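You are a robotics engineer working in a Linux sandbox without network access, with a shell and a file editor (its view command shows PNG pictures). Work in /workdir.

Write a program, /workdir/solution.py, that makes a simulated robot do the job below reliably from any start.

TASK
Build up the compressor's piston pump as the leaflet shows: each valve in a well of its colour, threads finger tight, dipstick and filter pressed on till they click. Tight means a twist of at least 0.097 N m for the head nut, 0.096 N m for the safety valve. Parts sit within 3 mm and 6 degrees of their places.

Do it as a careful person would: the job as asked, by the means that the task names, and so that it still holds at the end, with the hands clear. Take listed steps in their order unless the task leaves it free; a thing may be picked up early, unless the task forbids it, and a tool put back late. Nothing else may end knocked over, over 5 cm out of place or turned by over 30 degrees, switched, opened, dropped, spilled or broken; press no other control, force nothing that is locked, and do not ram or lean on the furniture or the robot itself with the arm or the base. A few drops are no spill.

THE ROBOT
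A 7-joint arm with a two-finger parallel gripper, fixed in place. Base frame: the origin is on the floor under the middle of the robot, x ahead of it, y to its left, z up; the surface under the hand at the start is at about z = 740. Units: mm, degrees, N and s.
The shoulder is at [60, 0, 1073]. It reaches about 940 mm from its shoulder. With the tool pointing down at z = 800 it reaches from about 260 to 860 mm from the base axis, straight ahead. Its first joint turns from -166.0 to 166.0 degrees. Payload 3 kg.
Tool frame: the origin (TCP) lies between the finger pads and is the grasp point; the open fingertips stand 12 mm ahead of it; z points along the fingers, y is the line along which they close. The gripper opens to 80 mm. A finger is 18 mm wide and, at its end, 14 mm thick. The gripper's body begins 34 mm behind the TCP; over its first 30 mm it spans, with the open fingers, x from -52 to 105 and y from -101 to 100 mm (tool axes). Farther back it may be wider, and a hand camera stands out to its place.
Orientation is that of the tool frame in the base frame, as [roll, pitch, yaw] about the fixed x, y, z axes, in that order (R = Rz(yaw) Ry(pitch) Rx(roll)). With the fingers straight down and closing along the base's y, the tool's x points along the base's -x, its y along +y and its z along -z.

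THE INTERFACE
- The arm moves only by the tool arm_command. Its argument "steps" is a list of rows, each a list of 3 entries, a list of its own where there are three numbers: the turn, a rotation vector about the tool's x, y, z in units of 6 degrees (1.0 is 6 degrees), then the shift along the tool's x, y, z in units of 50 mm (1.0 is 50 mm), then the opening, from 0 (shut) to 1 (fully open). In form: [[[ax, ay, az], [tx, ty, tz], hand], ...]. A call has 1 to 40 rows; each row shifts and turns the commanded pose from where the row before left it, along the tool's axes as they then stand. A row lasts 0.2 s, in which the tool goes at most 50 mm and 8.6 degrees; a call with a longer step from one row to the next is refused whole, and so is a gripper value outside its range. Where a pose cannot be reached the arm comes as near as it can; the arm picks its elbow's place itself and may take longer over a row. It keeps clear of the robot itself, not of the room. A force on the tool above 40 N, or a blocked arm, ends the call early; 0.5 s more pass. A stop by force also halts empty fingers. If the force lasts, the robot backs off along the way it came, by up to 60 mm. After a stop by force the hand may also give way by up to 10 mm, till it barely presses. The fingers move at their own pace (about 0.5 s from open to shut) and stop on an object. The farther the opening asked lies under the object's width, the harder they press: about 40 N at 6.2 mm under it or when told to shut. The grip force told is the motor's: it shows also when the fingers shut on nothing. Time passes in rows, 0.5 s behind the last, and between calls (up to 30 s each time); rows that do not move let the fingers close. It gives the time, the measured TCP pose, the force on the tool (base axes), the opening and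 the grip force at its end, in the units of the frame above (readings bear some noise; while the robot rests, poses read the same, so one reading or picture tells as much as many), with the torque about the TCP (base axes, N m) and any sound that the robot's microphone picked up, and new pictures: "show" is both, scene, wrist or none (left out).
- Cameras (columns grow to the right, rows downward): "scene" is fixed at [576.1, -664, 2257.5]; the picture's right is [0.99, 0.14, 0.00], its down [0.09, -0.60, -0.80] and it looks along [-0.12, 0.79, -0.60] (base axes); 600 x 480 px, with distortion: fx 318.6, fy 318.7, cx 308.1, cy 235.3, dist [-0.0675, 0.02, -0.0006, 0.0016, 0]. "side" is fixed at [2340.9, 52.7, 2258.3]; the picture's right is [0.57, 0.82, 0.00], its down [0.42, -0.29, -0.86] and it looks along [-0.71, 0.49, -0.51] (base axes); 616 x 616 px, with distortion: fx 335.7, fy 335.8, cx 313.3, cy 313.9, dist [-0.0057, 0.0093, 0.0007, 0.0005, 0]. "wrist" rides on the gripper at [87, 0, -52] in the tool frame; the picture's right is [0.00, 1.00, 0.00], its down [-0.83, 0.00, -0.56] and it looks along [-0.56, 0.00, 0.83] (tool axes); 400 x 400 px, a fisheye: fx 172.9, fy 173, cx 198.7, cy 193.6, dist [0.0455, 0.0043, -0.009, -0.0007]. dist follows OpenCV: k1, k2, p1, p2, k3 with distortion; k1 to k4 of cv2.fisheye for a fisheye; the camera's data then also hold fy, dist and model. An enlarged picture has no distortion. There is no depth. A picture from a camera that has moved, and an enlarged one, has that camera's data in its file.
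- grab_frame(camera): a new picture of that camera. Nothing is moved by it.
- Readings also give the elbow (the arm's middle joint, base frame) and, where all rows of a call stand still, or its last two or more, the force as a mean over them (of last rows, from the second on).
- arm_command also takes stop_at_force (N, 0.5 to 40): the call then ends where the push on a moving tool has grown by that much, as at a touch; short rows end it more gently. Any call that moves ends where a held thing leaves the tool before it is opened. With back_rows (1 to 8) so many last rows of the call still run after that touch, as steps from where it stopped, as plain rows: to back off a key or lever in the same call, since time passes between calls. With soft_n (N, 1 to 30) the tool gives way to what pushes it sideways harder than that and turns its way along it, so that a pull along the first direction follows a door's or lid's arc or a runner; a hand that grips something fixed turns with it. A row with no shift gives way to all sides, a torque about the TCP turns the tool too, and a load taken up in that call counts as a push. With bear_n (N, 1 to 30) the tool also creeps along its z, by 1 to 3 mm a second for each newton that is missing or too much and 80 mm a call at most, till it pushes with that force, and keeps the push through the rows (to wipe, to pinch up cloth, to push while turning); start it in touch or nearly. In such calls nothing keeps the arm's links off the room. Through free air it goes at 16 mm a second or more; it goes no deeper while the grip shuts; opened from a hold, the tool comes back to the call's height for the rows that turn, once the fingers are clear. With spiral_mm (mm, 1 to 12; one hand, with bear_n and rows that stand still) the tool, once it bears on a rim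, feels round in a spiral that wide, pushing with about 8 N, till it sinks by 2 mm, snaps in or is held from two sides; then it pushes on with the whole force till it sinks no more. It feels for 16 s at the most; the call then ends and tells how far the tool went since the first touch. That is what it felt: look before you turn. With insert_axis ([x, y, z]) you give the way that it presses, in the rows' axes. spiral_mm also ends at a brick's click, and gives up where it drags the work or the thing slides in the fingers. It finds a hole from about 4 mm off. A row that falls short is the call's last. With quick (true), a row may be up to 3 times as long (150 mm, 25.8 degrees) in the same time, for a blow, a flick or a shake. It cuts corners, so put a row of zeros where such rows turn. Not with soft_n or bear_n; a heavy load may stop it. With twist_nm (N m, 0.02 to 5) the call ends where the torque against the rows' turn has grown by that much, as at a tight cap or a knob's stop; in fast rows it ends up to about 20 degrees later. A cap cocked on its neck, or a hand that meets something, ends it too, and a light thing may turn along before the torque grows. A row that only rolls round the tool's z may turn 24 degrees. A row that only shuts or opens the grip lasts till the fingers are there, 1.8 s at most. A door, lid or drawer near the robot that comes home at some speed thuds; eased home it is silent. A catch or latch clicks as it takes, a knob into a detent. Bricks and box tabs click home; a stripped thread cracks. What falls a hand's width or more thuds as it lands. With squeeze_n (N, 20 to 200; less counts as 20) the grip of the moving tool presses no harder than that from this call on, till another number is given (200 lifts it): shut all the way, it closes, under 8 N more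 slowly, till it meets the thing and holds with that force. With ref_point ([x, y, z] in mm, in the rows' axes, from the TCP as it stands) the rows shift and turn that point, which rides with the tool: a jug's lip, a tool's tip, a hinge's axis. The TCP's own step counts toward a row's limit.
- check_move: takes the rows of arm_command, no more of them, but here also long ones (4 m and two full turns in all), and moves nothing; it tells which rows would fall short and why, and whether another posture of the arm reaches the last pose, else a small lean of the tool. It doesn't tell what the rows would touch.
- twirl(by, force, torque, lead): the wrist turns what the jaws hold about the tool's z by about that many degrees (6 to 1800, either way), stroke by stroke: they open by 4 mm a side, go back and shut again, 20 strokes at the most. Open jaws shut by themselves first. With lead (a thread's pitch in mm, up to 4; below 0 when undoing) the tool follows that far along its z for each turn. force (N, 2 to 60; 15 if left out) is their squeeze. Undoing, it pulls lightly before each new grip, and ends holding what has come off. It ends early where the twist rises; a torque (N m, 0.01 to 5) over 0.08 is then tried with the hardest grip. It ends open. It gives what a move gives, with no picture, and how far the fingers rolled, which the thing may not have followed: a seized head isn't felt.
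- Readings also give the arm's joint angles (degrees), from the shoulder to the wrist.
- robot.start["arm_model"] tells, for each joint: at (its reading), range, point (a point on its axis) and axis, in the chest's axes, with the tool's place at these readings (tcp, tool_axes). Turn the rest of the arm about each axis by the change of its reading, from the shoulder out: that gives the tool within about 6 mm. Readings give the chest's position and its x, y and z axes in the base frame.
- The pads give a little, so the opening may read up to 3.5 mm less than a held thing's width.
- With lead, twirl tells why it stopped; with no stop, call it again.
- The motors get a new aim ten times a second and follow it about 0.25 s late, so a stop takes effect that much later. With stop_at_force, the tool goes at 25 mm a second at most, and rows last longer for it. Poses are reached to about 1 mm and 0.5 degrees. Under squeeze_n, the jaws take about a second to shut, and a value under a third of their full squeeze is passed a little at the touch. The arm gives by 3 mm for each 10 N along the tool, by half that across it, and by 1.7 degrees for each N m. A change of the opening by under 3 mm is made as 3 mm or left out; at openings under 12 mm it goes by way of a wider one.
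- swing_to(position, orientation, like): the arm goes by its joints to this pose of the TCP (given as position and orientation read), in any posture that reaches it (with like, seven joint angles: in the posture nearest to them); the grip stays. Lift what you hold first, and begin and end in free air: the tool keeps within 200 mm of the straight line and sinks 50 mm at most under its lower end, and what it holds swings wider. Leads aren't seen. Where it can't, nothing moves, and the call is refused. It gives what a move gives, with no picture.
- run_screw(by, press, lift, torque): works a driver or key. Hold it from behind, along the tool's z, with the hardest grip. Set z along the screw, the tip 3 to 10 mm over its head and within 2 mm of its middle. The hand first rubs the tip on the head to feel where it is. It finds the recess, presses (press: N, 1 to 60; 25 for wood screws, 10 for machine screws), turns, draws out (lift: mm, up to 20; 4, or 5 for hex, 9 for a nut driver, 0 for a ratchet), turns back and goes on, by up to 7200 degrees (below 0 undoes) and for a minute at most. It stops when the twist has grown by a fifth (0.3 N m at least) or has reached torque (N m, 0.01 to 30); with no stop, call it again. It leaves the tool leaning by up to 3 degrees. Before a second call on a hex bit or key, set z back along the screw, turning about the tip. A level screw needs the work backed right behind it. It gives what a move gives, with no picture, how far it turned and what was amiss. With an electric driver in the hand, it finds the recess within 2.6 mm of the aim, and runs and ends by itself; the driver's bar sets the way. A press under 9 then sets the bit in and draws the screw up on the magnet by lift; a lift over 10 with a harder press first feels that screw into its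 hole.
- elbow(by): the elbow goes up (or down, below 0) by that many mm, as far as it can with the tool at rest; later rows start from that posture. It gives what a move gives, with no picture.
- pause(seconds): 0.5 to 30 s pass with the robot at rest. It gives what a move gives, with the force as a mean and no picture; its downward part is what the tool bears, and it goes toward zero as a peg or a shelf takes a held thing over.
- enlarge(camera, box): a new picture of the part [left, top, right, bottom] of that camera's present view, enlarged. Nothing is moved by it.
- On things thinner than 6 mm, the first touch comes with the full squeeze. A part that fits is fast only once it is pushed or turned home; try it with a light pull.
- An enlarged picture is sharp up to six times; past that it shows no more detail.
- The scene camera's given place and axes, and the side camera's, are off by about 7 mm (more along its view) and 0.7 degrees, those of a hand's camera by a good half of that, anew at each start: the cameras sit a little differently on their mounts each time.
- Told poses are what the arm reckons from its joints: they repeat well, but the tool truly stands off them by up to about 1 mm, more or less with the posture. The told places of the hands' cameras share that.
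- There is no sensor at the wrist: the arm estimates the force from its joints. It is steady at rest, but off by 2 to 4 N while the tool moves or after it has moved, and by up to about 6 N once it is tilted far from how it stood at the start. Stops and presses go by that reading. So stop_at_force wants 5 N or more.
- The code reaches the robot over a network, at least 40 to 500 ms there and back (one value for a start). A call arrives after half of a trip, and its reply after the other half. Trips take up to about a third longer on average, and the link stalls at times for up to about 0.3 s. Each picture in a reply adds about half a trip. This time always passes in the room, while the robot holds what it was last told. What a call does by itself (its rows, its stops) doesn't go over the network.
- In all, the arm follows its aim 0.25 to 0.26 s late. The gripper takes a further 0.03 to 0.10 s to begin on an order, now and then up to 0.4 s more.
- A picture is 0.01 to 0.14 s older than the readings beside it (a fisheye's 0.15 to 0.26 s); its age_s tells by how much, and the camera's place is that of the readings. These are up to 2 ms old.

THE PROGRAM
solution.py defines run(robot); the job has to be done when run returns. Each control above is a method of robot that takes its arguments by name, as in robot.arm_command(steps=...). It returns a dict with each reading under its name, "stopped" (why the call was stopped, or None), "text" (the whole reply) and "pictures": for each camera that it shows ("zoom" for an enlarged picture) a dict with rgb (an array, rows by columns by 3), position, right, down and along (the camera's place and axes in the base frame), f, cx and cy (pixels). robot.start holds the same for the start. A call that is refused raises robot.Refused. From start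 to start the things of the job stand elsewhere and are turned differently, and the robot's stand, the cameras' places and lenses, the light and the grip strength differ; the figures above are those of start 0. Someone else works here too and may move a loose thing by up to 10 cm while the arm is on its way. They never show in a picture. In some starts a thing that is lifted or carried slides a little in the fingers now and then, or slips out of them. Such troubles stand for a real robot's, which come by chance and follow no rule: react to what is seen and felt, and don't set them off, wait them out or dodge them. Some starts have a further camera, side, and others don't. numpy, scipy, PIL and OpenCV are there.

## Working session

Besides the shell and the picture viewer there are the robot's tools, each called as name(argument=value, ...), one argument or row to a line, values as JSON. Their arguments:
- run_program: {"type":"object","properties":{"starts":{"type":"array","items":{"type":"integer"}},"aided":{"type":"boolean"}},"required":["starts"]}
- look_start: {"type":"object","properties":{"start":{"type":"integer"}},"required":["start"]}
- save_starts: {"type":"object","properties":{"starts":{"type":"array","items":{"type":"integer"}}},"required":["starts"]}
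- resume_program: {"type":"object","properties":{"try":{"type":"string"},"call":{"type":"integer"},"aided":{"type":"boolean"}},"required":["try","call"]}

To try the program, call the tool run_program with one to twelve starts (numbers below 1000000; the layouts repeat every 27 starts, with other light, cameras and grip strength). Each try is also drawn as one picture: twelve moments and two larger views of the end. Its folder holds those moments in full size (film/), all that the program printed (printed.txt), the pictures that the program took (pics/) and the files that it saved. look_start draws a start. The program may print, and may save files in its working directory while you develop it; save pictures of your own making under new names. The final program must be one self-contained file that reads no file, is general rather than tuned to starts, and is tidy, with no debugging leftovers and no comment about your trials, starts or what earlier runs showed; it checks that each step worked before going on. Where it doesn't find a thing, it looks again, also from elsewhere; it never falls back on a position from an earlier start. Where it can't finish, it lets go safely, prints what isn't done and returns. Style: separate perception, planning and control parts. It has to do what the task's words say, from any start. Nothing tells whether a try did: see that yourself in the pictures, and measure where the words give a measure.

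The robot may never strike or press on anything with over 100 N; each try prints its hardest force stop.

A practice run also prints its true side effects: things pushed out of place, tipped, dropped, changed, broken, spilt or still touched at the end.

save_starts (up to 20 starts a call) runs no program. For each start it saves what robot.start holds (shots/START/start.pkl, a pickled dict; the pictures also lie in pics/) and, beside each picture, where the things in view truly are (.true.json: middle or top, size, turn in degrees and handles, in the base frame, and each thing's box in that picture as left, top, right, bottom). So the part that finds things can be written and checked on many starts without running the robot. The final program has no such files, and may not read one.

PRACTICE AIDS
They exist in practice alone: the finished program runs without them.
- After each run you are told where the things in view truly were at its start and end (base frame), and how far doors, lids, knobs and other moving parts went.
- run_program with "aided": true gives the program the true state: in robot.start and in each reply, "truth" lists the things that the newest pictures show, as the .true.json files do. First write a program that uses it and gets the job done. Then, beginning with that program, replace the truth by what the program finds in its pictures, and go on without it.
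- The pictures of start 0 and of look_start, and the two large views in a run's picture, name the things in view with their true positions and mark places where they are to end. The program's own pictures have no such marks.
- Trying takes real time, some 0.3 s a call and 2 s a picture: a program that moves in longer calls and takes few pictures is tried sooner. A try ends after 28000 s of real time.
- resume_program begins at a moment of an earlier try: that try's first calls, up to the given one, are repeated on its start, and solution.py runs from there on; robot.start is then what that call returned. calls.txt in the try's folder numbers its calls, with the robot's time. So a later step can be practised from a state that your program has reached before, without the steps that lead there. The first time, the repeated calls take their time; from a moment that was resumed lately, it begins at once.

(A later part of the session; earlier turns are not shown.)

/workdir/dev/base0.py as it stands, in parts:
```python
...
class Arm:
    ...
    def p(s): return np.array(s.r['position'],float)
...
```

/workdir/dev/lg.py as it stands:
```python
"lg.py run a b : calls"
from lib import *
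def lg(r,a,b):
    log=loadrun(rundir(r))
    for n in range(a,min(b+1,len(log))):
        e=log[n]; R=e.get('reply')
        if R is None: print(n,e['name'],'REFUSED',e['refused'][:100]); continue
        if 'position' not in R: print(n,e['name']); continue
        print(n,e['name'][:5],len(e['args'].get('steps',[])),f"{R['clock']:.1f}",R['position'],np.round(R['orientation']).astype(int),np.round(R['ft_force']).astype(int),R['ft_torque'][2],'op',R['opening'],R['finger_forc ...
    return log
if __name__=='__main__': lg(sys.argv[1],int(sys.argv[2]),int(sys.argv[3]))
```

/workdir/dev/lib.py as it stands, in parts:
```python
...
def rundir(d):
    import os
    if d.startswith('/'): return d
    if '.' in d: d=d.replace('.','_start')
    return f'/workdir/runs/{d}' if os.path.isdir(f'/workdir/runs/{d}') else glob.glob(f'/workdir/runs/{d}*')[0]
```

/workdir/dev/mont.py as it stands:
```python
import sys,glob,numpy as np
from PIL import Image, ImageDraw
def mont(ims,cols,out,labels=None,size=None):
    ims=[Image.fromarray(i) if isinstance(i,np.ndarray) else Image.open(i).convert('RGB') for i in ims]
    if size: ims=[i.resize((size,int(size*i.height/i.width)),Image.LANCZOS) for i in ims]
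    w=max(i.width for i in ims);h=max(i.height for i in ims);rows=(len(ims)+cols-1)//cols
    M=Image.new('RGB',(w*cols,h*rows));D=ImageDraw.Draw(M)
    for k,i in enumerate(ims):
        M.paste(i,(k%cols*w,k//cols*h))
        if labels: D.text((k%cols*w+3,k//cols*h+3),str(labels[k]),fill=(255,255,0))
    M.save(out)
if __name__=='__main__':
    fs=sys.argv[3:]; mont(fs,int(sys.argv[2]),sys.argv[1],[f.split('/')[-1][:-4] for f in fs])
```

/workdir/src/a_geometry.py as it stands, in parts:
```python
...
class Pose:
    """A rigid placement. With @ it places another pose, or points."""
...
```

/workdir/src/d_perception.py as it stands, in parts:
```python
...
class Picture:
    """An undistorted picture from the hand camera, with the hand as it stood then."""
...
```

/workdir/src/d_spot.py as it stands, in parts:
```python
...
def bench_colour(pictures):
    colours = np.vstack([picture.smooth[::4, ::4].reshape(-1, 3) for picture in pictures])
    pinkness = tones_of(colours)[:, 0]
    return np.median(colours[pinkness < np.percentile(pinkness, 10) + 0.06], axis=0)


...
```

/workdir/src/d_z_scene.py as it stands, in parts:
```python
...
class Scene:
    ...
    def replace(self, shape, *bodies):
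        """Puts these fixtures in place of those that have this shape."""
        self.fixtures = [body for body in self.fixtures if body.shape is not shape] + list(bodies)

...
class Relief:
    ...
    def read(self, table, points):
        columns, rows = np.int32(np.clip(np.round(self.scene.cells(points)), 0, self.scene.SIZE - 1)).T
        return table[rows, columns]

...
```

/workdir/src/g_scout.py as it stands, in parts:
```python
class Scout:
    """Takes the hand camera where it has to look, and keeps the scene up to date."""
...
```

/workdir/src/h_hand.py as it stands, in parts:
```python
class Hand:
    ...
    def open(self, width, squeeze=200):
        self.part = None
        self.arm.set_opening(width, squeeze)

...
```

```bash
cd /workdir && grep -h -i "row\|fall" runs/00[1-4]*/printed.txt | cut -c1-700 | head -6; for s in 33 37 49; do echo == $s; n=$(grep -n INJECT runs/046_start$s/diag.txt | tail -1 | cut -d: -f1); tail -n +$((n-2)) runs/046_start$s/diag.txt | grep -v "doubt\|carried\|seen" | awk '!/stray/ || $6>0.3 || $5>0.3' | cut -c1-150 | head -34; done
```

```text
== 33
[246 490s]     took ag 0.92 off [ 1.1 -0.5  0. ] op 15.9
[246 490s]     way (26, [32, 49, 49, 49, 142, 173, 189, 189, 189]) cpu 0.5
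[247 493s] INJECT blue valve row 3 height 49
[247 493s]    !! carry Lost('injected')
[248 494s]    lost at [422. 392. 789.] pump frame [ 121. -124.  -63.]
[255 500s]   stray blue valve 0.00 [308.7 604.1 746.9] tilt 0 ('true', [265.0, 794.0, 793.0], 0)
[256 500s]   stray blue valve 0.00 [466.5 447.9 746.9] tilt 0 ('true', [428.0, 383.0, 747.0], 0)
[263 523s]   stray blue valve 0.57 [436.9 352.3 750.6] tilt 101 ('true', [437.0, 352.0, 750.0], 101)
[263 523s] searched; lacks [] cpu 13
[263 523s] BLUE VALVE direct r 680 lean 0 [ 0.   0.  19.5] w 17 roll 0 skew 0 rake 0 floor 1.5 cpu 1
[271 544s]       held [-1.7 -0.   1.4  0.3 -0.6  0.6] 0.86 lag [-0.8 -1.4  0.3] F [ 1.  0. -1.] 
[271 544s]     took ag 0.86 off [ 1.  -0.3  0. ] op 15.9
[271 544s]     way (18, [31, 87, 105, 162, 195, 195]) cpu 0.5
[273 550s]     host off=[-0.28  0.27 -0.14] agreement=0.84
[275 553s]       held [-1.7 -0.   1.4  0.4 -0.6  0.7] 0.86 lag [-0.6 -0.2  0.3] F [1. 1. 1.] 
[277 555s]       held [-1.9 -0.1  1.5 -0.1 -0.6  1. ] 0.85 lag [-0.3 -0.4  0.6] F [1. 1. 2.] 
[280 560s]       held [-1.4  0.   1.3 -0.  -1.3  1. ] 0.71 lag [-0.4 -0.7 -0.2] F [1. 0. 2.] 
[280 560s]     in at [ 1.2  0.7  0.5 -0.  -0.6  0.2]
[283 564s]     inspect off=[-0.88  0.23 -0.2   0.24] agreement=0.97
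[283 564s] STEP blue valve 45 calls
[283 564s] moving blue valve r 522 lean 84 [0. 0. 8.] w 19 roll 0 skew 0 rake 24 floor 1.5 cpu 1
[283 564s] BLUE VALVE MOVE r 522 lean 84 [0. 0. 8.] w 19 roll 0 skew 0 rake 24 floor 1.5 cpu 1
[289 584s]    !! take Missing('the fingers did not get it')
[290 585s]    lost at [426. 374. 756.] pump frame [ 137. -134.  -96.]
[306 617s]   stray blue valve 0.16 [465.8 445.9 746.9] tilt 0 ('true', [428.0, 384.0, 747.0], 0)
[314 639s]   stray blue valve 0.00 [541.9 523.2 746.9] tilt 0 ('true', [447.0, 561.0, 864.0], 0)
[321 649s]   stray blue valve 0.14 [412.6 500.7 746.9] tilt 180 ('true', [428.0, 384.0, 747.0], 0)
[329 674s]   stray blue valve 0.45 [431.1 365.3 749.4] tilt 100 ('true', [431.0, 365.0, 749.0], 101)
[337 696s]   stray blue valve 0.20 [469.8 446.8 749.8] tilt 101 ('true', [428.0, 384.0, 747.0], 0)
[345 718s]   stray blue valve 0.21 [466.7 445.8 746.9] tilt 0 ('true', [428.0, 384.0, 747.0], 0)
[378 794s]   stray blue valve 0.30 [420.8 587.9 861.9] tilt 10 ('true', [447.0, 561.0, 864.0], 0)
[386 815s]   stray blue valve 0.05 [542.  520.5 803.2] tilt 95 ('true', [447.0, 561.0, 864.0], 0)
[394 836s]   stray blue valve 0.15 [390.7 639.8 801.2] tilt 157 ('true', [447.0, 561.0, 864.0], 0)
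[428 912s]   stray blue valve 0.27 [420.  586.9 861.4] tilt 15 ('true', [447.0, 561.0, 864.0], 0)
== 37
[132 191s]     took ag 0.83 off [0.9 0.6 0. ] op 55.8
[132 191s]     way (22, [25, 32, 101, 191, 191, 191, 191, 191]) cpu 0.4
[133 197s] INJECT valve plate row 23 height 191
[133 197s]    !! carry Lost('injected')
[134 198s]    lost at [354. 494. 931.] pump frame [ 1. -0. 79.]
[144 204s]   stray valve plate 0.10 [292.2 558.5 809.9] tilt 180 ('true', [348.0, 516.0, 890.0], 29)
[152 225s]   stray valve plate 0.10 [407.9 385.3 790.8] tilt 21 ('true', [348.0, 516.0, 890.0], 29)
[160 243s]   stray valve plate 0.19 [349.  511.1 897.1] tilt 20 ('true', [348.0, 516.0, 890.0], 29)
[168 262s]   stray valve plate 0.11 [397.8 366.4 806.3] tilt 39 ('true', [348.0, 516.0, 890.0], 29)
[182 288s]   stray valve plate 0.12 [408.1 375.5 807.1] tilt 34 ('true', [348.0, 516.0, 890.0], 29)
[190 305s]   stray valve plate 0.13 [354.1 538.  863.7] tilt 21 ('true', [348.0, 516.0, 890.0], 29)
[198 323s]   stray valve plate 0.18 [346.2 508.8 900.2] tilt 17 ('true', [348.0, 516.0, 890.0], 29)
[202 333s]   stray valve plate 0.11 [  2.9 458.9 744.9] tilt 180 ('true', [348.0, 516.0, 890.0], 29)
[203 333s]   stray valve plate 0.11 [ 45.3 416.6 744.9] tilt 180 ('true', [348.0, 516.0, 890.0], 29)
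[206 338s]   stray valve plate 0.00 [425.1 453.4 744.9] tilt 0 ('true', [348.0, 516.0, 890.0], 29)
[209 342s]   stray valve plate 0.11 [ -5.  255.8 744.9] tilt 180 ('true', [348.0, 516.0, 890.0], 29)
[210 342s]   stray valve plate 0.11 [218.2 -20.6 744.9] tilt 180 ('true', [348.0, 516.0, 890.0], 29)
[211 342s]   stray valve plate 0.11 [ 16.2 256.1 744.9] tilt 180 ('true', [348.0, 516.0, 890.0], 29)
[212 342s]   stray valve plate 0.11 [-19.  256.  744.9] tilt 180 ('true', [348.0, 516.0, 890.0], 29)
[215 350s]   stray valve plate 0.11 [-78.1 284.1 744.9] tilt 180 ('true', [348.0, 516.0, 890.0], 29)
[216 350s]   stray valve plate 0.04 [-42.7 445.6 744.9] tilt 180 ('true', [348.0, 516.0, 890.0], 29)
[217 350s]   stray valve plate 0.11 [-23.8 477.4 744.9] tilt 180 ('true', [348.0, 516.0, 890.0], 29)
[218 350s]   stray valve plate 0.11 [-31.1 487.8 744.9] tilt 180 ('true', [348.0, 516.0, 890.0], 29)
[219 350s]   stray valve plate 0.10 [-90.7 284.1 744.9] tilt 180 ('true', [348.0, 516.0, 890.0], 29)
[226 367s]   stray valve plate 0.01 [415.6 -79.9 744.9] tilt 180 ('true', [348.0, 516.0, 890.0], 29)
[227 367s]   stray valve plate 0.01 [415.3 -86.4 744.9] tilt 180 ('true', [348.0, 516.0, 890.0], 29)
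[228 367s]   stray valve plate 0.11 [504.4 -50.8 744.9] tilt 180 ('true', [348.0, 516.0, 890.0], 29)
[229 367s]   stray valve plate 0.01 [415.6 -79.9 744.9] tilt 180 ('true', [348.0, 516.0, 890.0], 29)
[230 367s]   stray valve plate 0.01 [413.7 -81.4 744.9] tilt 180 ('true', [348.0, 516.0, 890.0], 29)
[233 376s]   stray valve plate 0.00 [-241.3  548.6  744.9] tilt 0 ('true', [348.0, 516.0, 890.0], 29)
[234 376s]   stray valve plate 0.11 [-145.9  599.7  744.9] tilt 180 ('true', [348.0, 516.0, 890.0], 29)
[235 376s]   stray valve plate 0.06 [-248.   703.5  744.9] tilt 0 ('true', [348.0, 516.0, 890.0], 29)
[236 376s]   stray valve plate 0.05 [-249.   704.7  744.9] tilt 0 ('true', [348.0, 516.0, 890.0], 29)
[237 376s]   stray valve plate 0.00 [-253.3  489.6  744.9] tilt 180 ('true', [348.0, 516.0, 890.0], 29)
== 49
[128 185s]     took ag 0.86 off [-0.2 -4.   1.9] op 12.8
[128 185s]     way (60, [28, 36, 38, 52, 55, 64, 66, 66, 88, 71, 71, 73, 75, 75, 85, 115, 130, 130, 130, 130]) cpu 1.3
[129 190s] INJECT dipstick row 11 height 62
[129 190s]    !! carry Lost('injected')
[130 192s]    lost at [ 68. 533. 802.] pump frame [-328. -173.  -50.]
[135 198s]   stray dipstick 0.07 [290.8 360.8 777. ] tilt 0 ('true', [-114.0, 782.0, 10.0], 95)
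[161 231s]   stray dipstick 0.13 [1143.4 -392.   750.6] tilt 95 ('true', [-114.0, 782.0, 10.0], 95)
[162 231s]   stray dipstick 0.14 [1137.8 -392.3  750.6] tilt 95 ('true', [-114.0, 782.0, 10.0], 95)
[162 231s]   stray dipstick 0.27 [1077.8 -342.8  750.6] tilt 95 ('true', [-114.0, 782.0, 10.0], 95)
[188 269s] searched; lacks [] cpu 5
[188 269s] moving dipstick r 1073 None cpu 0
[188 269s] NUDGE None cpu 0
[188 269s]    !! fit Missing('the hand cannot get at it')
[188 269s]    lost at [1078. -343.  751.] pump frame [1005.  -83. -102.]
[194 273s]   stray dipstick 0.15 [1144.2 -380.7  750.6] tilt 95 ('true', [-114.0, 782.0, 10.0], 95)
[196 273s]   stray dipstick 0.20 [1083.  -355.4  750.6] tilt 95 ('true', [-114.0, 782.0, 10.0], 95)
[196 273s]   stray dipstick 0.18 [1082.2 -311.9  750.6] tilt 95 ('true', [-114.0, 782.0, 10.0], 95)
[196 273s]   stray dipstick 0.16 [1087.9 -299.9  750.6] tilt 95 ('true', [-114.0, 782.0, 10.0], 95)
[200 282s]   stray dipstick 0.15 [1086.3 -370.8  750.6] tilt 95 ('true', [-114.0, 782.0, 10.0], 95)
[202 282s]   stray dipstick 0.18 [1084.4 -368.5  750.6] tilt 95 ('true', [-114.0, 782.0, 10.0], 95)
[202 282s]   stray dipstick 0.16 [1087.9 -367.5  750.6] tilt 95 ('true', [-114.0, 782.0, 10.0], 95)
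[202 282s]   stray dipstick 0.16 [1088.7 -371.1  750.6] tilt 95 ('true', [-114.0, 782.0, 10.0], 95)
[227 322s]   stray dipstick 0.12 [1140.7 -394.3  750.6] tilt 95 ('true', [-114.0, 782.0, 10.0], 95)
[227 322s]   stray dipstick 0.29 [1080.  -345.   750.6] tilt 95 ('true', [-114.0, 782.0, 10.0], 95)
[227 322s]   stray dipstick 0.15 [1069.4 -337.6  777. ] tilt 0 ('true', [-114.0, 782.0, 10.0], 95)
[253 363s] searched; lacks ['dipstick'] cpu 16
[273 387s]   stray dipstick 0.13 [1138.4 -392.9  750.6] tilt 95 ('true', [-114.0, 782.0, 10.0], 95)
[274 387s]   stray dipstick 0.22 [1077.  -333.8  750.6] tilt 95 ('true', [-114.0, 782.0, 10.0], 95)
[274 387s]   stray dipstick 0.20 [1077.8 -334.5  750.6] tilt 95 ('true', [-114.0, 782.0, 10.0], 95)
[300 426s] searched; lacks ['dipstick'] cpu 4
[300 426s]    !! fit Unfinished('no dipstick was found')
```

```bash
cd /workdir/dev && cat va.py; cat ../src/d_perception.py
```

```text
"va.py run:n run:n ... : the pictures at or after these calls"
from lib import *
ims=[];L=[];C={}
for a in sys.argv[1:]:
    r,n=a.split(':')
    if r not in C: C[r]=runpics(r)[0]
    p=next(p for p in C[r] if p.n>=int(n)); ims.append(p.rgb); L.append(f'{r} {p.n}')
cols=min(len(ims),3 if len(ims)<=6 else 4)
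mont(ims,cols,'/workdir/view/a.png',L,size=min(600,1600//cols))


# ======================================================================================
# Perception
# ======================================================================================

class Picture:
    """An undistorted picture from the hand camera, with the hand as it stood then."""

    def __init__(self, data, tool, mount, opening):
        self.rgb = data["rgb"]
        self.focal, self.centre = data["f"], np.array([data["cx"], data["cy"]])
        self.tool, self.camera = tool, tool @ mount
        self.hand = Body(hand_shape(opening), tool)
        self.smooth = cv2.GaussianBlur(self.rgb.astype(np.float32), (0, 0), 0.7)

    def pixels(self, points):
        """Where points that are given in the camera's frame show."""
        return self.focal * points[..., :2] / np.maximum(points[..., 2:], 1.0) + self.centre

    def project(self, points):
        return self.pixels(self.camera.inverse() @ points)

    def contains(self, pixels, margin=3):
        size = np.array(self.rgb.shape[1::-1])
        return np.all((pixels > margin) & (pixels < size - 1 - margin), axis=-1)

    def shows(self, points, bodies=()):
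        """Tells for each point whether it is in view, past the hand and these bodies."""
        seen = self.contains(self.project(points))
        is_hand = any(body.shape is self.hand.shape for body in bodies)
        for body in bodies if is_hand else (self.hand, *bodies):
            seen &= ~body.hides(points, self.camera.p)
        return seen

    def on_level(self, pixels, z):
        """The points at this height that show at these pixels."""
        rays = np.c_[(pixels - self.centre) / self.focal, np.ones(len(pixels))] @ self.camera.R.T
        return self.camera.p + rays * (z - self.camera.p[2]) / np.minimum(rays[:, 2:], -1e-3)


def sample(image, pixels):
    """An image's values at a table of pixels."""
    pixels = pixels.astype(np.float32)
    return cv2.remap(image, pixels[..., 0], pixels[..., 1], cv2.INTER_LINEAR,
                     borderMode=cv2.BORDER_REPLICATE)


class Sight:
    """The edges of one body that one picture should show, and where it does show them.

    The edges are kept in a frame that moves with the body; placements are that frame's.
    """

    def __init__(self, picture, body, others=(), frame=None):
        self.picture = picture
        edges = body.shape.edges_from(body.pose.inverse() @ picture.camera.p)
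        edges = edges[picture.shows(body.pose @ edges[:, :3], [body, *others])]
        inner = Pose() if frame is None else frame.inverse() @ body.pose
        self.edges = np.c_[inner @ edges[:, :3], edges[:, 3:6] @ inner.R.T, edges[:, 6]]
        self.found = np.zeros(len(edges), bool)
        self.spots = self.normals = np.zeros((len(edges), 2))
        self.reach = 0.0

    def trace(self, placement):
        """The edges' pixels and inward normals, for a body so placed in the camera's frame."""
        pixels = self.picture.pixels(placement @ self.edges[:, :3])
        ahead = self.picture.pixels(placement @ (self.edges[:, :3] + 0.1 * self.edges[:, 3:6]))
        return pixels, unit(ahead - pixels)[:, ::-1] * (1, -1)

    def scores(self, placement, steps, slack):
        """How well the edges match, to within a slack in mm, after each of these nudges."""
        turns = placement.R @ turn(steps[:, 3:])
        edges = self.edges[::1 + len(self.edges) // 150]
        points = np.einsum("hij,nj->hni", turns, edges[:, :3]) + (placement @ steps[:, None, :3])
        pixels = self.picture.pixels(points)
        ahead = self.picture.pixels(points + np.einsum("hij,nj->hni", turns, edges[:, 3:6]))
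        width = max(1.5, slack * self.picture.focal / np.median(points[..., 2]))
        across = width * unit(ahead - pixels)[..., ::-1] * (1, -1)
        step = (sample(self.picture.smooth, pixels + across)
                - sample(self.picture.smooth, pixels - across))
        strength = np.sqrt((step ** 2).mean(2)) * (step.sum(2) * edges[:, 6] >= 0)
        return (strength ** 2 / (strength ** 2 + 15 ** 2) * self.picture.contains(pixels)).mean(1)

    def search(self, placement, reach):
        """Looks across each edge, this many mm each way, for a step in colour."""
        pixels, self.normals = self.trace(placement)
        depth = np.median((placement @ self.edges[:, :3])[:, 2])
        self.reach = float(np.clip(reach * self.picture.focal / depth, 2.5, 30))
        offsets = np.arange(-self.reach, self.reach + 0.1, 0.5)
        lines = pixels[:, None] + offsets[:, None] * self.normals[:, None]
        beside = self.normals[:, None, ::-1] * (1, -1)
        profiles = np.mean([sample(self.picture.smooth, lines + k * beside) for k in (-1, 0, 1)], 0)
        steps, offsets = profiles[:, 2:] - profiles[:, :-2], offsets[1:-1]
        strength = np.sqrt((steps ** 2).mean(2)) * (steps.sum(2) * self.edges[:, 6:] >= 0)
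        before, here, after = strength[:, :-2], strength[:, 1:-1], strength[:, 2:]
        peaks = here * ((here >= before) & (here >= after))
        best = np.argmax(np.sqrt(peaks) * np.exp(-(offsets[1:-1] / self.reach) ** 2), axis=1)
        before, here, after, peak = (a[np.arange(len(best)), best]
                                     for a in (before, here, after, peaks))
        fine = np.clip((before - after) / np.minimum(before - 2 * here + after, -1e-6), -2, 2) / 4
        self.spots = pixels + (offsets[best + 1] + fine)[:, None] * self.normals
        self.found = (peak > 2.5) & self.picture.contains(self.spots)

    def errors(self, placement):
        """How many pixels each edge lies off the step that was found for it."""
        pixels = self.picture.pixels(placement @ self.edges[:, :3])
        return ((pixels - self.spots) * self.normals).sum(1)[self.found]


def fit_edges(sights, placements, spread, reaches):
    """Finds the numbers for which placements(numbers) lays each sight's edges on its picture.

    The numbers are expected within about the spread of zero; a spread of zero fixes one.
    Returns them, and for each sight the share of its edges that then agree with the picture.
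    """
    spread = np.array(spread, float)
    free, numbers = np.flatnonzero(spread), np.zeros(len(spread))
    used = [i for i, sight in enumerate(sights) if len(sight.edges) > 5]
    if not used:
        return numbers, np.zeros(len(sights))

    def errors(values):
        placed = placements(values)
        return np.concatenate([sights[i].errors(placed[i]) for i in used])

    for reach in reaches:
        placed = placements(numbers)
        for i in used:
            sights[i].search(placed[i], reach)
        scale = np.concatenate([np.full(sights[i].found.sum(), max(0.6, sights[i].reach / 5))
                                for i in used])
        now = errors(numbers)
        slopes = np.array([errors(numbers + 0.01 * step) - now
                           for step in np.eye(len(spread))[free]]).T / 0.01
        change, prior = np.zeros(len(free)), 1 / spread[free] ** 2
        for _ in range(6):
            weighted = slopes.T / (1 + ((now + slopes @ change) / scale) ** 2) / (4 * scale) ** 2
            change = -np.linalg.solve(weighted @ slopes + np.diag(prior),
                                      weighted @ now + prior * numbers[free])
        numbers[free] += change
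    agreement = np.zeros(len(sights))
    for i in used:
        off = np.abs(sights[i].errors(placements(numbers)[i]))
        agreement[i] = (off < max(1.0, sights[i].reach / 3)).sum() / len(sights[i].edges)
    return numbers, agreement


def refine(body, pictures, spread, others=(), frame=None):
    """Moves a body a little, along and about a frame's axes or its own, to match the pictures.

    Returns its pose and the share of its edges that agree.
    """
    frame = frame or body.pose
    inner = frame.inverse() @ body.pose
    for reaches in ((3, 2, 1.2), (0.8, 0.5)):
        sights = [Sight(picture, Body(body.shape, frame @ inner), others, frame)
                  for picture in pictures]
        views = [picture.camera.inverse() @ frame for picture in pictures]
        step, agreement = fit_edges(sights, lambda s: [view.nudged(s) for view in views],
                                    spread, reaches)
        frame = frame.nudged(step)
    return frame @ inner, np.average(agreement, weights=[len(s.edges) + 1e-9 for s in sights])


def locate(body, pictures, spread, others=(), frame=None, slack=1.2):
    """Like refine, for a body that may be anywhere within the spread."""
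    frame = frame or body.pose
    sights = [Sight(picture, body, others, frame) for picture in pictures]
    sights = [sight for sight in sights if len(sight.edges) > 5]
    if not sights:
        return body.pose, 0.0
    steps = np.random.default_rng(0).uniform(-1, 1, (3000, 6)) * spread
    steps[0], steps[1:500] = 0, steps[1:500] / 3
    scores = sum(sight.scores(sight.picture.camera.inverse() @ frame, steps, slack)
                 for sight in sights)
    fits = []
    for _ in range(4):
        step = steps[np.argmax(scores)]
        scores[np.all(np.abs(steps - step) <= np.array(spread) / 4, axis=1)] = 0
        moved = frame.nudged(step)
        guess = Body(body.shape, moved @ frame.inverse() @ body.pose)
        fits.append(refine(guess, pictures, spread, others, moved))
    return max(fits, key=lambda fit: fit[1])


def rough_mount(picture):
    """Where the hand camera sits, to about a millimetre, from a picture of the fingers."""
    hand, agreement = locate(picture.hand, [picture], (9, 9, 24, 0, 0, 0), frame=picture.camera)
    return hand.inverse() @ picture.camera, agreement


def calibrate(mount, pump, finger_pictures, pump_pictures):
    """Finds how the hand camera truly sits, and the pump's pose, from pictures of both."""
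    for reaches in ((3, 2, 2), (2, 1.2, 0.7, 0.5, 0.5)):
        for picture in finger_pictures + pump_pictures:
            picture.camera = picture.tool @ mount
        sights = [Sight(picture, Body(PUMP, pump)) for picture in pump_pictures]
        sights += [Sight(picture, picture.hand) for picture in finger_pictures]

        def placements(numbers):
            camera, placed = mount.nudged(numbers[:6]), pump.nudged(numbers[6:12])
            sags = numbers[12:].reshape(-1, 3)
            return ([(picture.tool.shifted(sag) @ camera).inverse() @ placed
                     for picture, sag in zip(pump_pictures, sags)]
                    + [camera.inverse()] * len(finger_pictures))

        spread = [6, 6, 6, 1, 1, 1, 8, 8, 8, 0, 0, 4] + [0.3] * 3 * len(pump_pictures)
        numbers, agreement = fit_edges(sights, placements, spread, reaches)
        mount, pump = mount.nudged(numbers[:6]), pump.nudged(numbers[6:12])
    return mount, pump, agreement
```

```bash
cd /workdir/dev && python lg.py 046.52 690 703 | cut -c1-80; python lg.py 046.35 232 241 | cut -c1-80;  python lg.py 046.48 320 329 | cut -c1-80; python lg.py 046.37 152 161 | cut -c1-80; cat ../src/c_models.py
```

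```text
690 enlarge
691 enlarge
692 enlarge
693 enlarge
694 enlarge
695 enlarge
696 swing 0 1625.0 [607.8, 434.0, 1035.7] [-180    0 -112] [ 0  0 -2] -0.04 op 7
697 arm_c 8 1627.4 [608.2, 434.1, 828.8] [-180    0 -112] [ 1 -2  0] 0.0 op 79.9
698 enlarge
699 arm_c 8 1630.3 [608.1, 434.3, 1034.3] [-180    0 -112] [ 2  0 -2] -0.02 op 7
700 swing 0 1633.4 [607.7, 433.8, 1034.9] [180   0 -22] [1 0 0] -0.05 op 79.9 0.
701 arm_c 8 1635.8 [608.8, 434.6, 829.0] [180   0 -22] [ 2 -1 -1] -0.03 op 79.9 
702 enlarge
703 arm_c 8 1644.0 [608.3, 434.9, 1035.2] [180   0 -22] [ 1  0 -2] -0.01 op 79.9
232 enlarge
233 arm_c 7 421.4 [378.9, 463.8, 1035.0] [ 180    0 -155] [-1 -1  1] -0.15 op 79
234 swing 0 423.6 [278.8, 517.7, 1034.6] [-180    0  -83] [-1 -1  1] -0.19 op 79
235 arm_c 5 425.4 [279.8, 517.5, 947.7] [-180    0  -83] [-2 -1  2] -0.06 op 79.
236 enlarge
237 arm_c 5 427.3 [279.3, 517.7, 1036.0] [180   0 -83] [-2 -2  2] -0.24 op 79.5 
238 swing 0 430.3 [279.2, 518.1, 1035.2] [-180    0    7] [-1 -1  2] -0.13 op 79
239 arm_c 5 432.0 [279.3, 516.6, 946.8] [180   0   7] [-1  0  1] -0.11 op 79.5 0
240 enlarge
241 arm_c 5 439.0 [278.8, 517.1, 1034.7] [180   0   7] [-2 -2  1] -0.15 op 79.5 
320 enlarge
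321 enlarge
322 swing 0 592.6 [261.9, 499.4, 1034.9] [-180    0  -82] [0 1 1] -0.11 op 79.9 
323 arm_c 5 594.3 [261.2, 501.1, 948.1] [180   0 -82] [0 0 0] -0.2 op 79.9 0.0  
324 enlarge
325 arm_c 5 596.4 [261.1, 500.6, 1035.4] [180   0 -82] [ 0 -2  0] -0.22 op 79.9 
326 swing 0 599.4 [261.5, 500.1, 1035.4] [180   0   8] [ 1  1 -1] -0.18 op 79.9 
327 arm_c 5 601.1 [261.5, 499.7, 947.2] [-180    0    8] [0 0 0] -0.2 op 79.9 0.
328 enlarge
329 arm_c 5 608.8 [261.8, 500.1, 1034.4] [-180    0    8] [ 1 -1  0] -0.11 op 79
152 enlarge
153 arm_c 7 232.3 [428.9, 289.5, 1035.3] [180   0 -22] [0 0 1] 0.02 op 79.8 0.0 
154 swing 0 235.2 [347.7, 507.0, 1034.6] [-180    0  -90] [1 1 1] 0.04 op 79.8 0
155 arm_c 5 236.7 [348.1, 507.6, 986.3] [-180    0  -89] [0 1 0] 0.11 op 79.8 0.
156 enlarge
157 arm_c 5 238.4 [347.5, 507.5, 1036.1] [-180    0  -89] [0 1 0] 0.02 op 79.8 0
158 swing 0 241.2 [348.0, 507.1, 1035.6] [-180    0    0] [0 1 0] 0.03 op 79.8 0
159 arm_c 5 242.8 [348.1, 507.5, 985.4] [-180    0    0] [0 1 0] 0.03 op 79.8 0.
160 enlarge
161 arm_c 5 250.1 [347.9, 507.6, 1034.3] [-180    0    0] [1 1 1] 0.21 op 79.8 0


# ======================================================================================
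# Models: the hand, the pump and its parts
# ======================================================================================

SHOULDER = np.array([60.0, 0.0, 1073.0])
FINGERTIP = 12.0  # how far the fingertips stand ahead of the TCP
FULL_OPENING = 80.0
PALM = [Solid((-13, -97, -34), (13, 97, -37)), Solid((-17, -101, -37), (17, 101, -44)),
        Solid((-20, -102, -44), (20, 102, -64)),
        Solid((-25, -100, -64), (25, 100, -90)), Solid((-31, -98, -90), (31, 104, -116)),
        Solid((-52, -17, -45), (-20, 17, -84)), Solid((-38, -88, -116), (38, 100, -150)),
        post(46, -230, -116)]
CAMERA = [Body(Shape([block(25, 26, -12.5, 12.5)]), Pose((92.5, 0, -68), turn(-34 * Y))),
          Body(Shape([block(60, 10, -5, 5)]), Pose((54, 0, -85), turn(-20 * Y)))]
# In the wrist's frame z is the axis of the sixth joint, and x points along the forearm.
WRIST_SKIN = np.vstack([post(50, -46, 128).skin(8), Solid((0, -35, 55), (170, 35, 122)).skin(10),
                        post(56, 120, 330).skin(12)[:, ::-1]])


def hand_shape(opening):
    """The hand in the tool's frame. Its edges are those of the dark pads on the light fingers."""
    solids, edges = [], []
    for side in (1, -1):
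        def across(y):
            return side * (opening / 2 + y)
        solids += [Solid((-9, across(0), -6), (9, across(14), FINGERTIP)),
                   Solid((-10, across(8.5), -15), (10, across(20), -6)),
                   Solid((-10.5, across(12), -34), (10.5, across(26), -15))]
        for start, end, look in (((8.75, across(9.37), -5), (8.75, across(9.37), 9), DARK),
                                 ((-6.7, across(8.2), -6), (5.7, across(8.2), -6), DARK),
                                 ((8.75, across(8.4), -6), (8.75, across(2), -6), EITHER),
                                 ((-8.8, across(1), -6), (-8.8, across(7.4), -6), EITHER),
                                 ((8.75, across(13), 9.05), (8.75, across(1), 9.05), EITHER)):
            edges.append(segment(*(start, end)[::side], look, spacing=0.8))
    return Shape(solids + PALM, edges)


@functools.lru_cache
def hand_skin(opening):
    """Points all over the hand and its camera, in the tool's frame."""
    return np.vstack([solid.skin(7 if solid in PALM else 3) for solid in hand_shape(opening).solids]
                     + [body.pose @ body.shape.skin(4) for body in CAMERA])


# The pump's frame: the origin is the middle of the deck, x points at the dipstick's hole.
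# A part's frame has the pump's axes when it is fitted, and its origin in its underside.
DECK_HEIGHT = 112.0
SHELF = -47.0  # the top of the crankcase
STUDS = [(56.0, -19.0), (-51.0, 19.0), (-56.0, -19.0), (51.0, 19.0)]
STUD_TOP = 48.8
OIL_HOLE = (97.3, 0.0, -56.7)
WELLS = [(x, y) for y in (12.5, -12.5) for x in (20.0, -20.0)]
BOSS, SPIGOT = 24.0, -17.0


def slab(height, edges, solids=()):
    """One of the layers that go over the four studs."""
    holes = [ring(4.3, height, DARK, x, y) for x, y in STUDS]
    if height > 5:
        edges = [*edges, rectangle(132.2, 56.3, 0, cut=9), *[ring(4.3, 0, EITHER, x, y) for x, y in STUDS]]
    return Shape([block(132, 56, 0, height), *solids],
                 [rectangle(132.2, 56.3, height, cut=9), *holes, *edges])


def turned(posts, edges, solids=()):
    """A part made of posts, given as radius, bottom and top, one upon the other."""
    posts = [post(*sizes) for sizes in posts]
    return Shape([*posts, *solids], edges, flanks=posts)


PUMP = Shape(
    [block(132, 56, -8, -0.7), block(138, 66, SHELF, -8), block(150, 87.5, -105.5, SHELF),
     block(245, 125, -DECK_HEIGHT, -105.5), block(38, 46, -105.5, OIL_HOLE[2], x=94),
     block(34, 60, -105.5, -56, x=-92), block(34, 44, -105.5, -42, x=-92),
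     block(21, 10, -105.5, -73, 45, -44),
     *[post(8, -105.5, -100, x, y) for x in (-108, 108) for y in (-49, 49)],
     *[post(4, 0, STUD_TOP - 1.3, x, y) for x, y in STUDS]],
    [rectangle(132.2, 56.3, -0.7, cut=10), ring(5.9, OIL_HOLE[2], DARK, x=OIL_HOLE[0]),
     *[ring(17.9, -0.7, DARK, x) for x in (-20, 20)],
     *[ring(2.7, STUD_TOP, EITHER, x, y) for x, y in STUDS]])
COPPER_GASKET = slab(1.5, [ring(17.7, 1.5, EITHER, x) for x in (-20, 20)])
HEAD_GASKET = slab(1.5, [rectangle(67.5, 22.3, 1.5, EITHER, 2, y=y) for y in (-12.7, 12.7)])
VALVE_PLATE = slab(10, [*[ring(11, 10, DARK, x, y) for x, y in WELLS],
                        *[rectangle(9.8, 11.8, 10, EITHER, 1, 1.9 * x, y) for x, y in WELLS]])
HEAD = slab(26, [ring(9.8, 39.2, EITHER, BOSS), ring(5.15, 39.2, DARK, BOSS),
                 ring(4.25, 54.2, DARK, SPIGOT), ring(5.7, 54.2, EITHER, SPIGOT)],
            [post(10, 26, 39.2, BOSS), post(12, 26, 41.5, SPIGOT), post(7, 41.5, 53.5, SPIGOT)])
VALVE = turned([(10, 0, 5.8), (8.5, 5.8, 13.5)],
               [ring(9.15, 0), ring(10, 0.3), ring(10, 5.8), ring(8.5, 5.8), ring(8.5, 13.5), ring(2.65, 15.05)])
NUT_BODY = Hexagon(13, 0, 10, 0.47)
NUT_OUTSIDE = Shape([NUT_BODY], [NUT_BODY.edges])
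NUT = Shape([NUT_BODY], [NUT_BODY.edges, ring(4.3, 10), ring(5, 0)])  # its underside is countersunk
SAFETY_VALVE = turned([(6.45, 22, 37.8), (3.4, 37.8, 43.5)],
                      [hexagon(17, 10), hexagon(17, 21.8), ridges(17, 11, 21), ring(6.45, 37.8),
                       ring(3.3, 44)], [post(5, 0, 10), post(8.5, 10, 21.8)])
DIPSTICK = turned([(1.85, -35, -11), (5.15, -7.5, 0), (10, 0, 4.1), (7, 4.1, 38)],
                  [ring(1, -35.8), ring(3, -10.8), ring(10, 0), ring(10, 4.1), ring(7, 38), ring(5.1, 40)])
FILTER_BASE = Shape([post(25, 0, 4.3), post(21.9, 4.3, 10.7), post(9, 4.3, 18)],
                    [ring(25, 0), ring(25, 4.3), ring(21.9, 10.7), ring(20, 10.7, DARK),
                     ring(9, 18, BRIGHT), ring(7.2, 18, DARK), ring(7.2, 0)])
ELEMENT = turned([(18, 0, 22)], [ring(18, 0), ring(18, 22, BRIGHT), ring(10.65, 22, DARK), ring(10.65, 0)])
COVER = turned([(24.9, 0, 28)],
               [ring(24.8, 0), ring(23, 0), ring(25, 28), ring(16, 28.3, BRIGHT), ring(11.8, 28.3, DARK)])
BLOCK = Shape([block(48, 116, 0, 40, y=30)], [rectangle(47, 115, z, cut=4, y=30) for z in (0, 40)])
UNSEEN = Shape([post(2, -60, 1)])  # something that a fingertip has met
GASKET_REST = Shape([block(14, 96, -14, -0.5, x) for x in (-43, 43)])
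LEAFLET = Shape([*[Solid((-218, low / 2 - 5, low), (218, 200, high))
                   for low, high in itertools.pairwise([0, 7, 14, 22, 32, *range(44, 265, 22)])],
                 block(1500, 20, 0, 450, y=200)])  # with the bench's backboard behind it
```

```bash
cd /workdir/dev && python va.py 046.52:698 046.52:702 046.35:236 046.35:240 046.48:324 046.48:328 046.37:156 046.37:160
```

```text
Shell command timed out.
Tool interaction exceeded 880.0 seconds.
```

View /workdir/view/a.png

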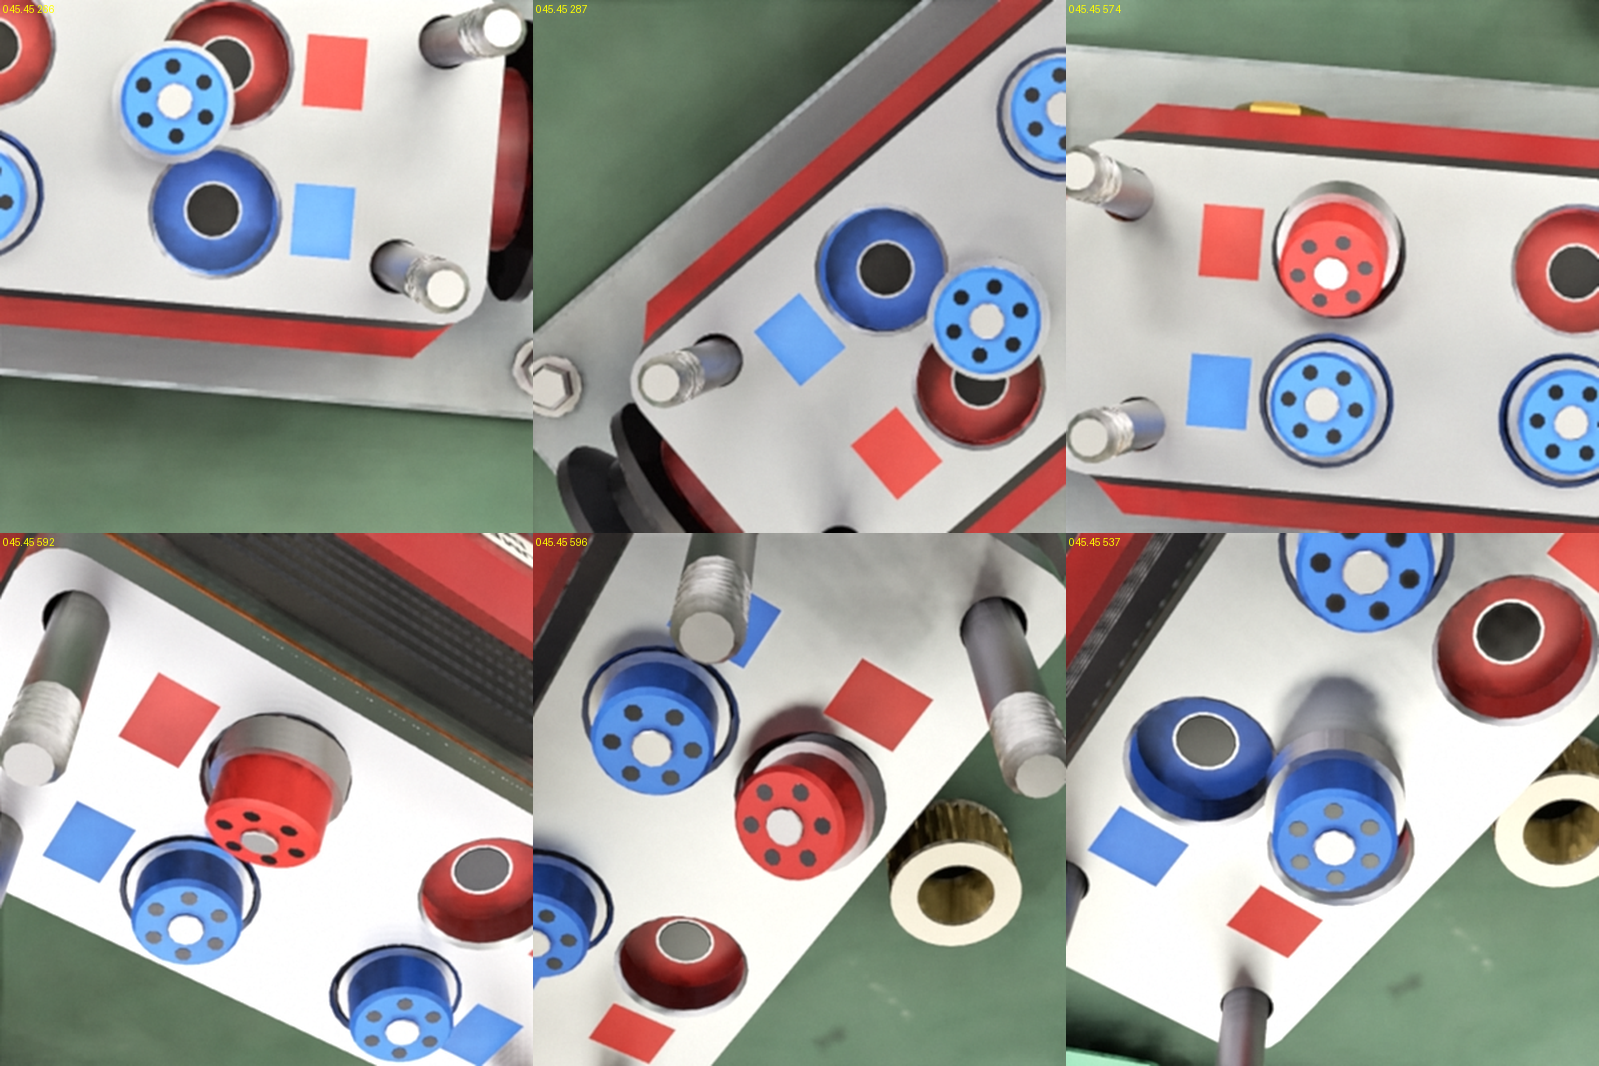

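```bash

```

```text
(no output)
```

```bash
uptime; free -g; df -h /workdir /tmp | cat; ps aux --sort=-%mem | head -5 | cut -c1-150; cd /workdir; sed -n 40,80p dev/lib.py; du -sh runs
```

```text
 00:54:40 up  7:27,  0 users,  load average: 2.89, 3.44, 2.87
               total        used        free      shared  buff/cache   available
Mem:               3           0           3           0           0           3
Swap:              0           0           0
Filesystem      Size  Used Avail Use% Mounted on
/dev/vda        252G  6.0G   76G   8% /
/dev/vda        252G  6.0G   76G   8% /
USER       PID %CPU %MEM    VSZ   RSS TTY      STAT START   TIME COMMAND
root         1  0.5  0.3  66956 12952 ?        S<Ll Jan01   2:23 /process_api --firecracker-init --addr 0.0.0.0:2024 --max-ws-buffer-size 32768 --bloc
agent     6483  0.0  0.1   5392  4260 ?        Ss   00:54   0:00 bash /dev/fd/3
agent     6501  0.0  0.1   7112  4224 ?        R    00:54   0:00 ps aux --sort=-%mem
            for i in range(3): cols[:,nf+nn+3*n+i]=(S.errors(p.camera.inverse()@ps.shifted(np.eye(3)[i]*1e-3))-e)/1e-3
            for c,k in enumerate(names):
                for h in(1e-5,-1e-5):
                    ed=build(**{**x,k:x[k]+h}).edges_from(eye)
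                    if len(ed)==len(mask): break
                S.edges=ed[mask]; cols[:,nf+c]=(S.errors(pl)-e)/h
            J.append(cols); E.append(e)
        J=np.vstack(J);E=np.concatenate(E); d=np.zeros(J.shape[1])
        pr=np.r_[np.full(nf+nn,.5),np.full(sags.size,9/sag**2)]; cur=np.r_[np.zeros(nf+nn),sags.ravel()]
        for _ in range(8):
            w=1/(1+((E+J@d)/max(.6,reach))**2); H=(J.T*w)@J+np.diag(pr); d=-np.linalg.solve(H,(J.T*w)@E+pr*cur)
        st=np.zeros(6); st[free]=d[:nf]; pose=pose.nudged(st); sags+=d[nf+nn:].reshape(-1,3)
        for k,v in zip(names,d[nf:]): x[k]+=v
    sd=np.sqrt(np.diag(np.linalg.inv(H)))[nf:]
    print('pose',pose.p,round(pose.yaw,2),'med',round(float(np.median(abs(E))),2),'sag',abs(sags).max(0),'\n   ',' '.join(f'{k}={x[k]:.2f}({s:.2f})' for k,s in zip(names,sd)))
    return build(**x),[pose.shifted(s) for s in sags]
def runpics(d,mount=None):
    "the run's enlarged pictures as Pictures, with tags"
    log=loadrun(rundir(d)); out=[]
    for n,e in enumerate(log):
        if 'pic' in e:
            q=Picture(e['reply']['pictures']['zoom'],Pose(*e['pic']['tool']),mount or Pose(*e['pic']['mount']),min(e['pic']['opening'],79.9))
            q.tags=dict(e.get('tags',[])); q.n=n; q.truth=e['reply'].get('truth'); q.file=e['reply']['pictures']['zoom']['file']; out.append(q)
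    return out,log
def rundir(d):
    import os
    if d.startswith('/'): return d
    if '.' in d: d=d.replace('.','_start')
    return f'/workdir/runs/{d}' if os.path.isdir(f'/workdir/runs/{d}') else glob.glob(f'/workdir/runs/{d}*')[0]
4.0G	runs
```

```bash
cd /workdir/dev && grep -n -A14 "def loadrun" tools.py && cat >> lib.py <<'E'
_LOGS={}
def rawlog(r):
    if r not in _LOGS:
        if len(_LOGS)>3: _LOGS.clear()
        _LOGS[r]=pickle.load(open(rundir(r)+'/log.pkl','rb'))
    return _LOGS[r]
def pic(r,n):
    "one picture: the first at or after call n"
    import os
    from PIL import Image
    log=rawlog(r); n=next(k for k in range(n,len(log)) if 'pic' in log[k]); e=log[n]; d=dict(e['reply']['pictures']['zoom'])
    d['rgb']=np.array(Image.open(os.path.join(rundir(r),'pics',os.path.basename(d['file']))).convert('RGB'))
    q=Picture(d,Pose(*e['pic']['tool']),Pose(*e['pic']['mount']),min(e['pic']['opening'],79.9)); q.n=n; q.truth=e['reply'].get('truth'); q.tags=dict(e.get('tags',[])); return q
def colour_of(r):
    log=rawlog(r); first=next(k for k,e in enumerate(log) if any(t[0]=='pumpag' for t in e.get('tags',[])))
    return bench_colour([pic(r,n) for n in range(first) if 'pic' in log[n] and np.allclose(log[n]['args']['box'],Scout.WIDE)])
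E
cat > va.py <<'E'
"va.py run:n run:n ... : the pictures at or after these calls"
from lib import *
ims=[];L=[]
for a in sys.argv[1:]:
    r,n=a.split(':'); p=pic(r,int(n)); ims.append(p.rgb); L.append(f'{r} {p.n}')
cols=min(len(ims),3 if len(ims)<=6 else 4)
mont(ims,cols,'/workdir/view/a.png',L,size=min(500,1400//cols))
E
sed -i 's/log=loadrun(rundir(r))/log=rawlog(r)/' lg.py; time timeout 100 python va.py 046.52:698 046.52:702 046.35:236 046.35:240 046.48:324 046.48:328 046.37:156 046.37:160
```

```text
22:def loadrun(d):
23-    "log entries with rgb put back"
24-    log=pickle.load(open(d+'/log.pkl','rb'))
25-    nums=sorted({int(os.path.basename(f).split('_')[0]) for f in glob.glob(d+'/pics/*.png')})
26-    es=[e for e in log if 'reply' in e and e['reply'].get('pictures')]
27-    if len(nums)!=len(es): print('mismatch',len(nums),len(es))
28-    for k,e in zip(nums,es):
29-        for c,p in e['reply']['pictures'].items():
30-            f=f'{d}/pics/{k:03d}_{c}.png'; p['file']=f
31-            if os.path.exists(f): p['rgb']=np.array(Image.open(f).convert('RGB'))
32-    return logTraceback (most recent call last):
  File "/workdir/dev/va.py", line 5, in <module>
    r,n=a.split(':'); p=pic(r,int(n)); ims.append(p.rgb); L.append(f'{r} {p.n}')
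                        ~~~^^^^^^^^^^
  File "/workdir/dev/lib.py", line 80, in pic
    d['rgb']=np.array(Image.open(os.path.join(rundir(r),'pics',os.path.basename(d['file']))).convert('RGB'))
                                                                                ~^^^^^^^^
KeyError: 'file'

real	0m3.882s
user	0m2.675s
sys	0m1.011s
```

```bash
cd /workdir/dev && python - <<'E'
s=open('lib.py').read()
s=s.replace("""        _LOGS[r]=pickle.load(open(rundir(r)+'/log.pkl','rb'))
""","""        import os
        d=rundir(r); log=_LOGS[r]=pickle.load(open(d+'/log.pkl','rb'))
        nums=sorted({int(os.path.basename(f).split('_')[0]) for f in glob.glob(d+'/pics/*.png')})
        for k,e in zip(nums,[e for e in log if 'reply' in e and e['reply'].get('pictures')]):
            for c,p in e['reply']['pictures'].items(): p['file']=f'{d}/pics/{k:03d}_{c}.png'
""")
open('lib.py','w').write(s)
E
time timeout 100 python va.py 046.52:698 046.52:702 046.35:236 046.35:240 046.48:324 046.48:328 046.37:156 046.37:160
```

```text
real	0m4.741s
user	0m3.974s
sys	0m0.905s
```

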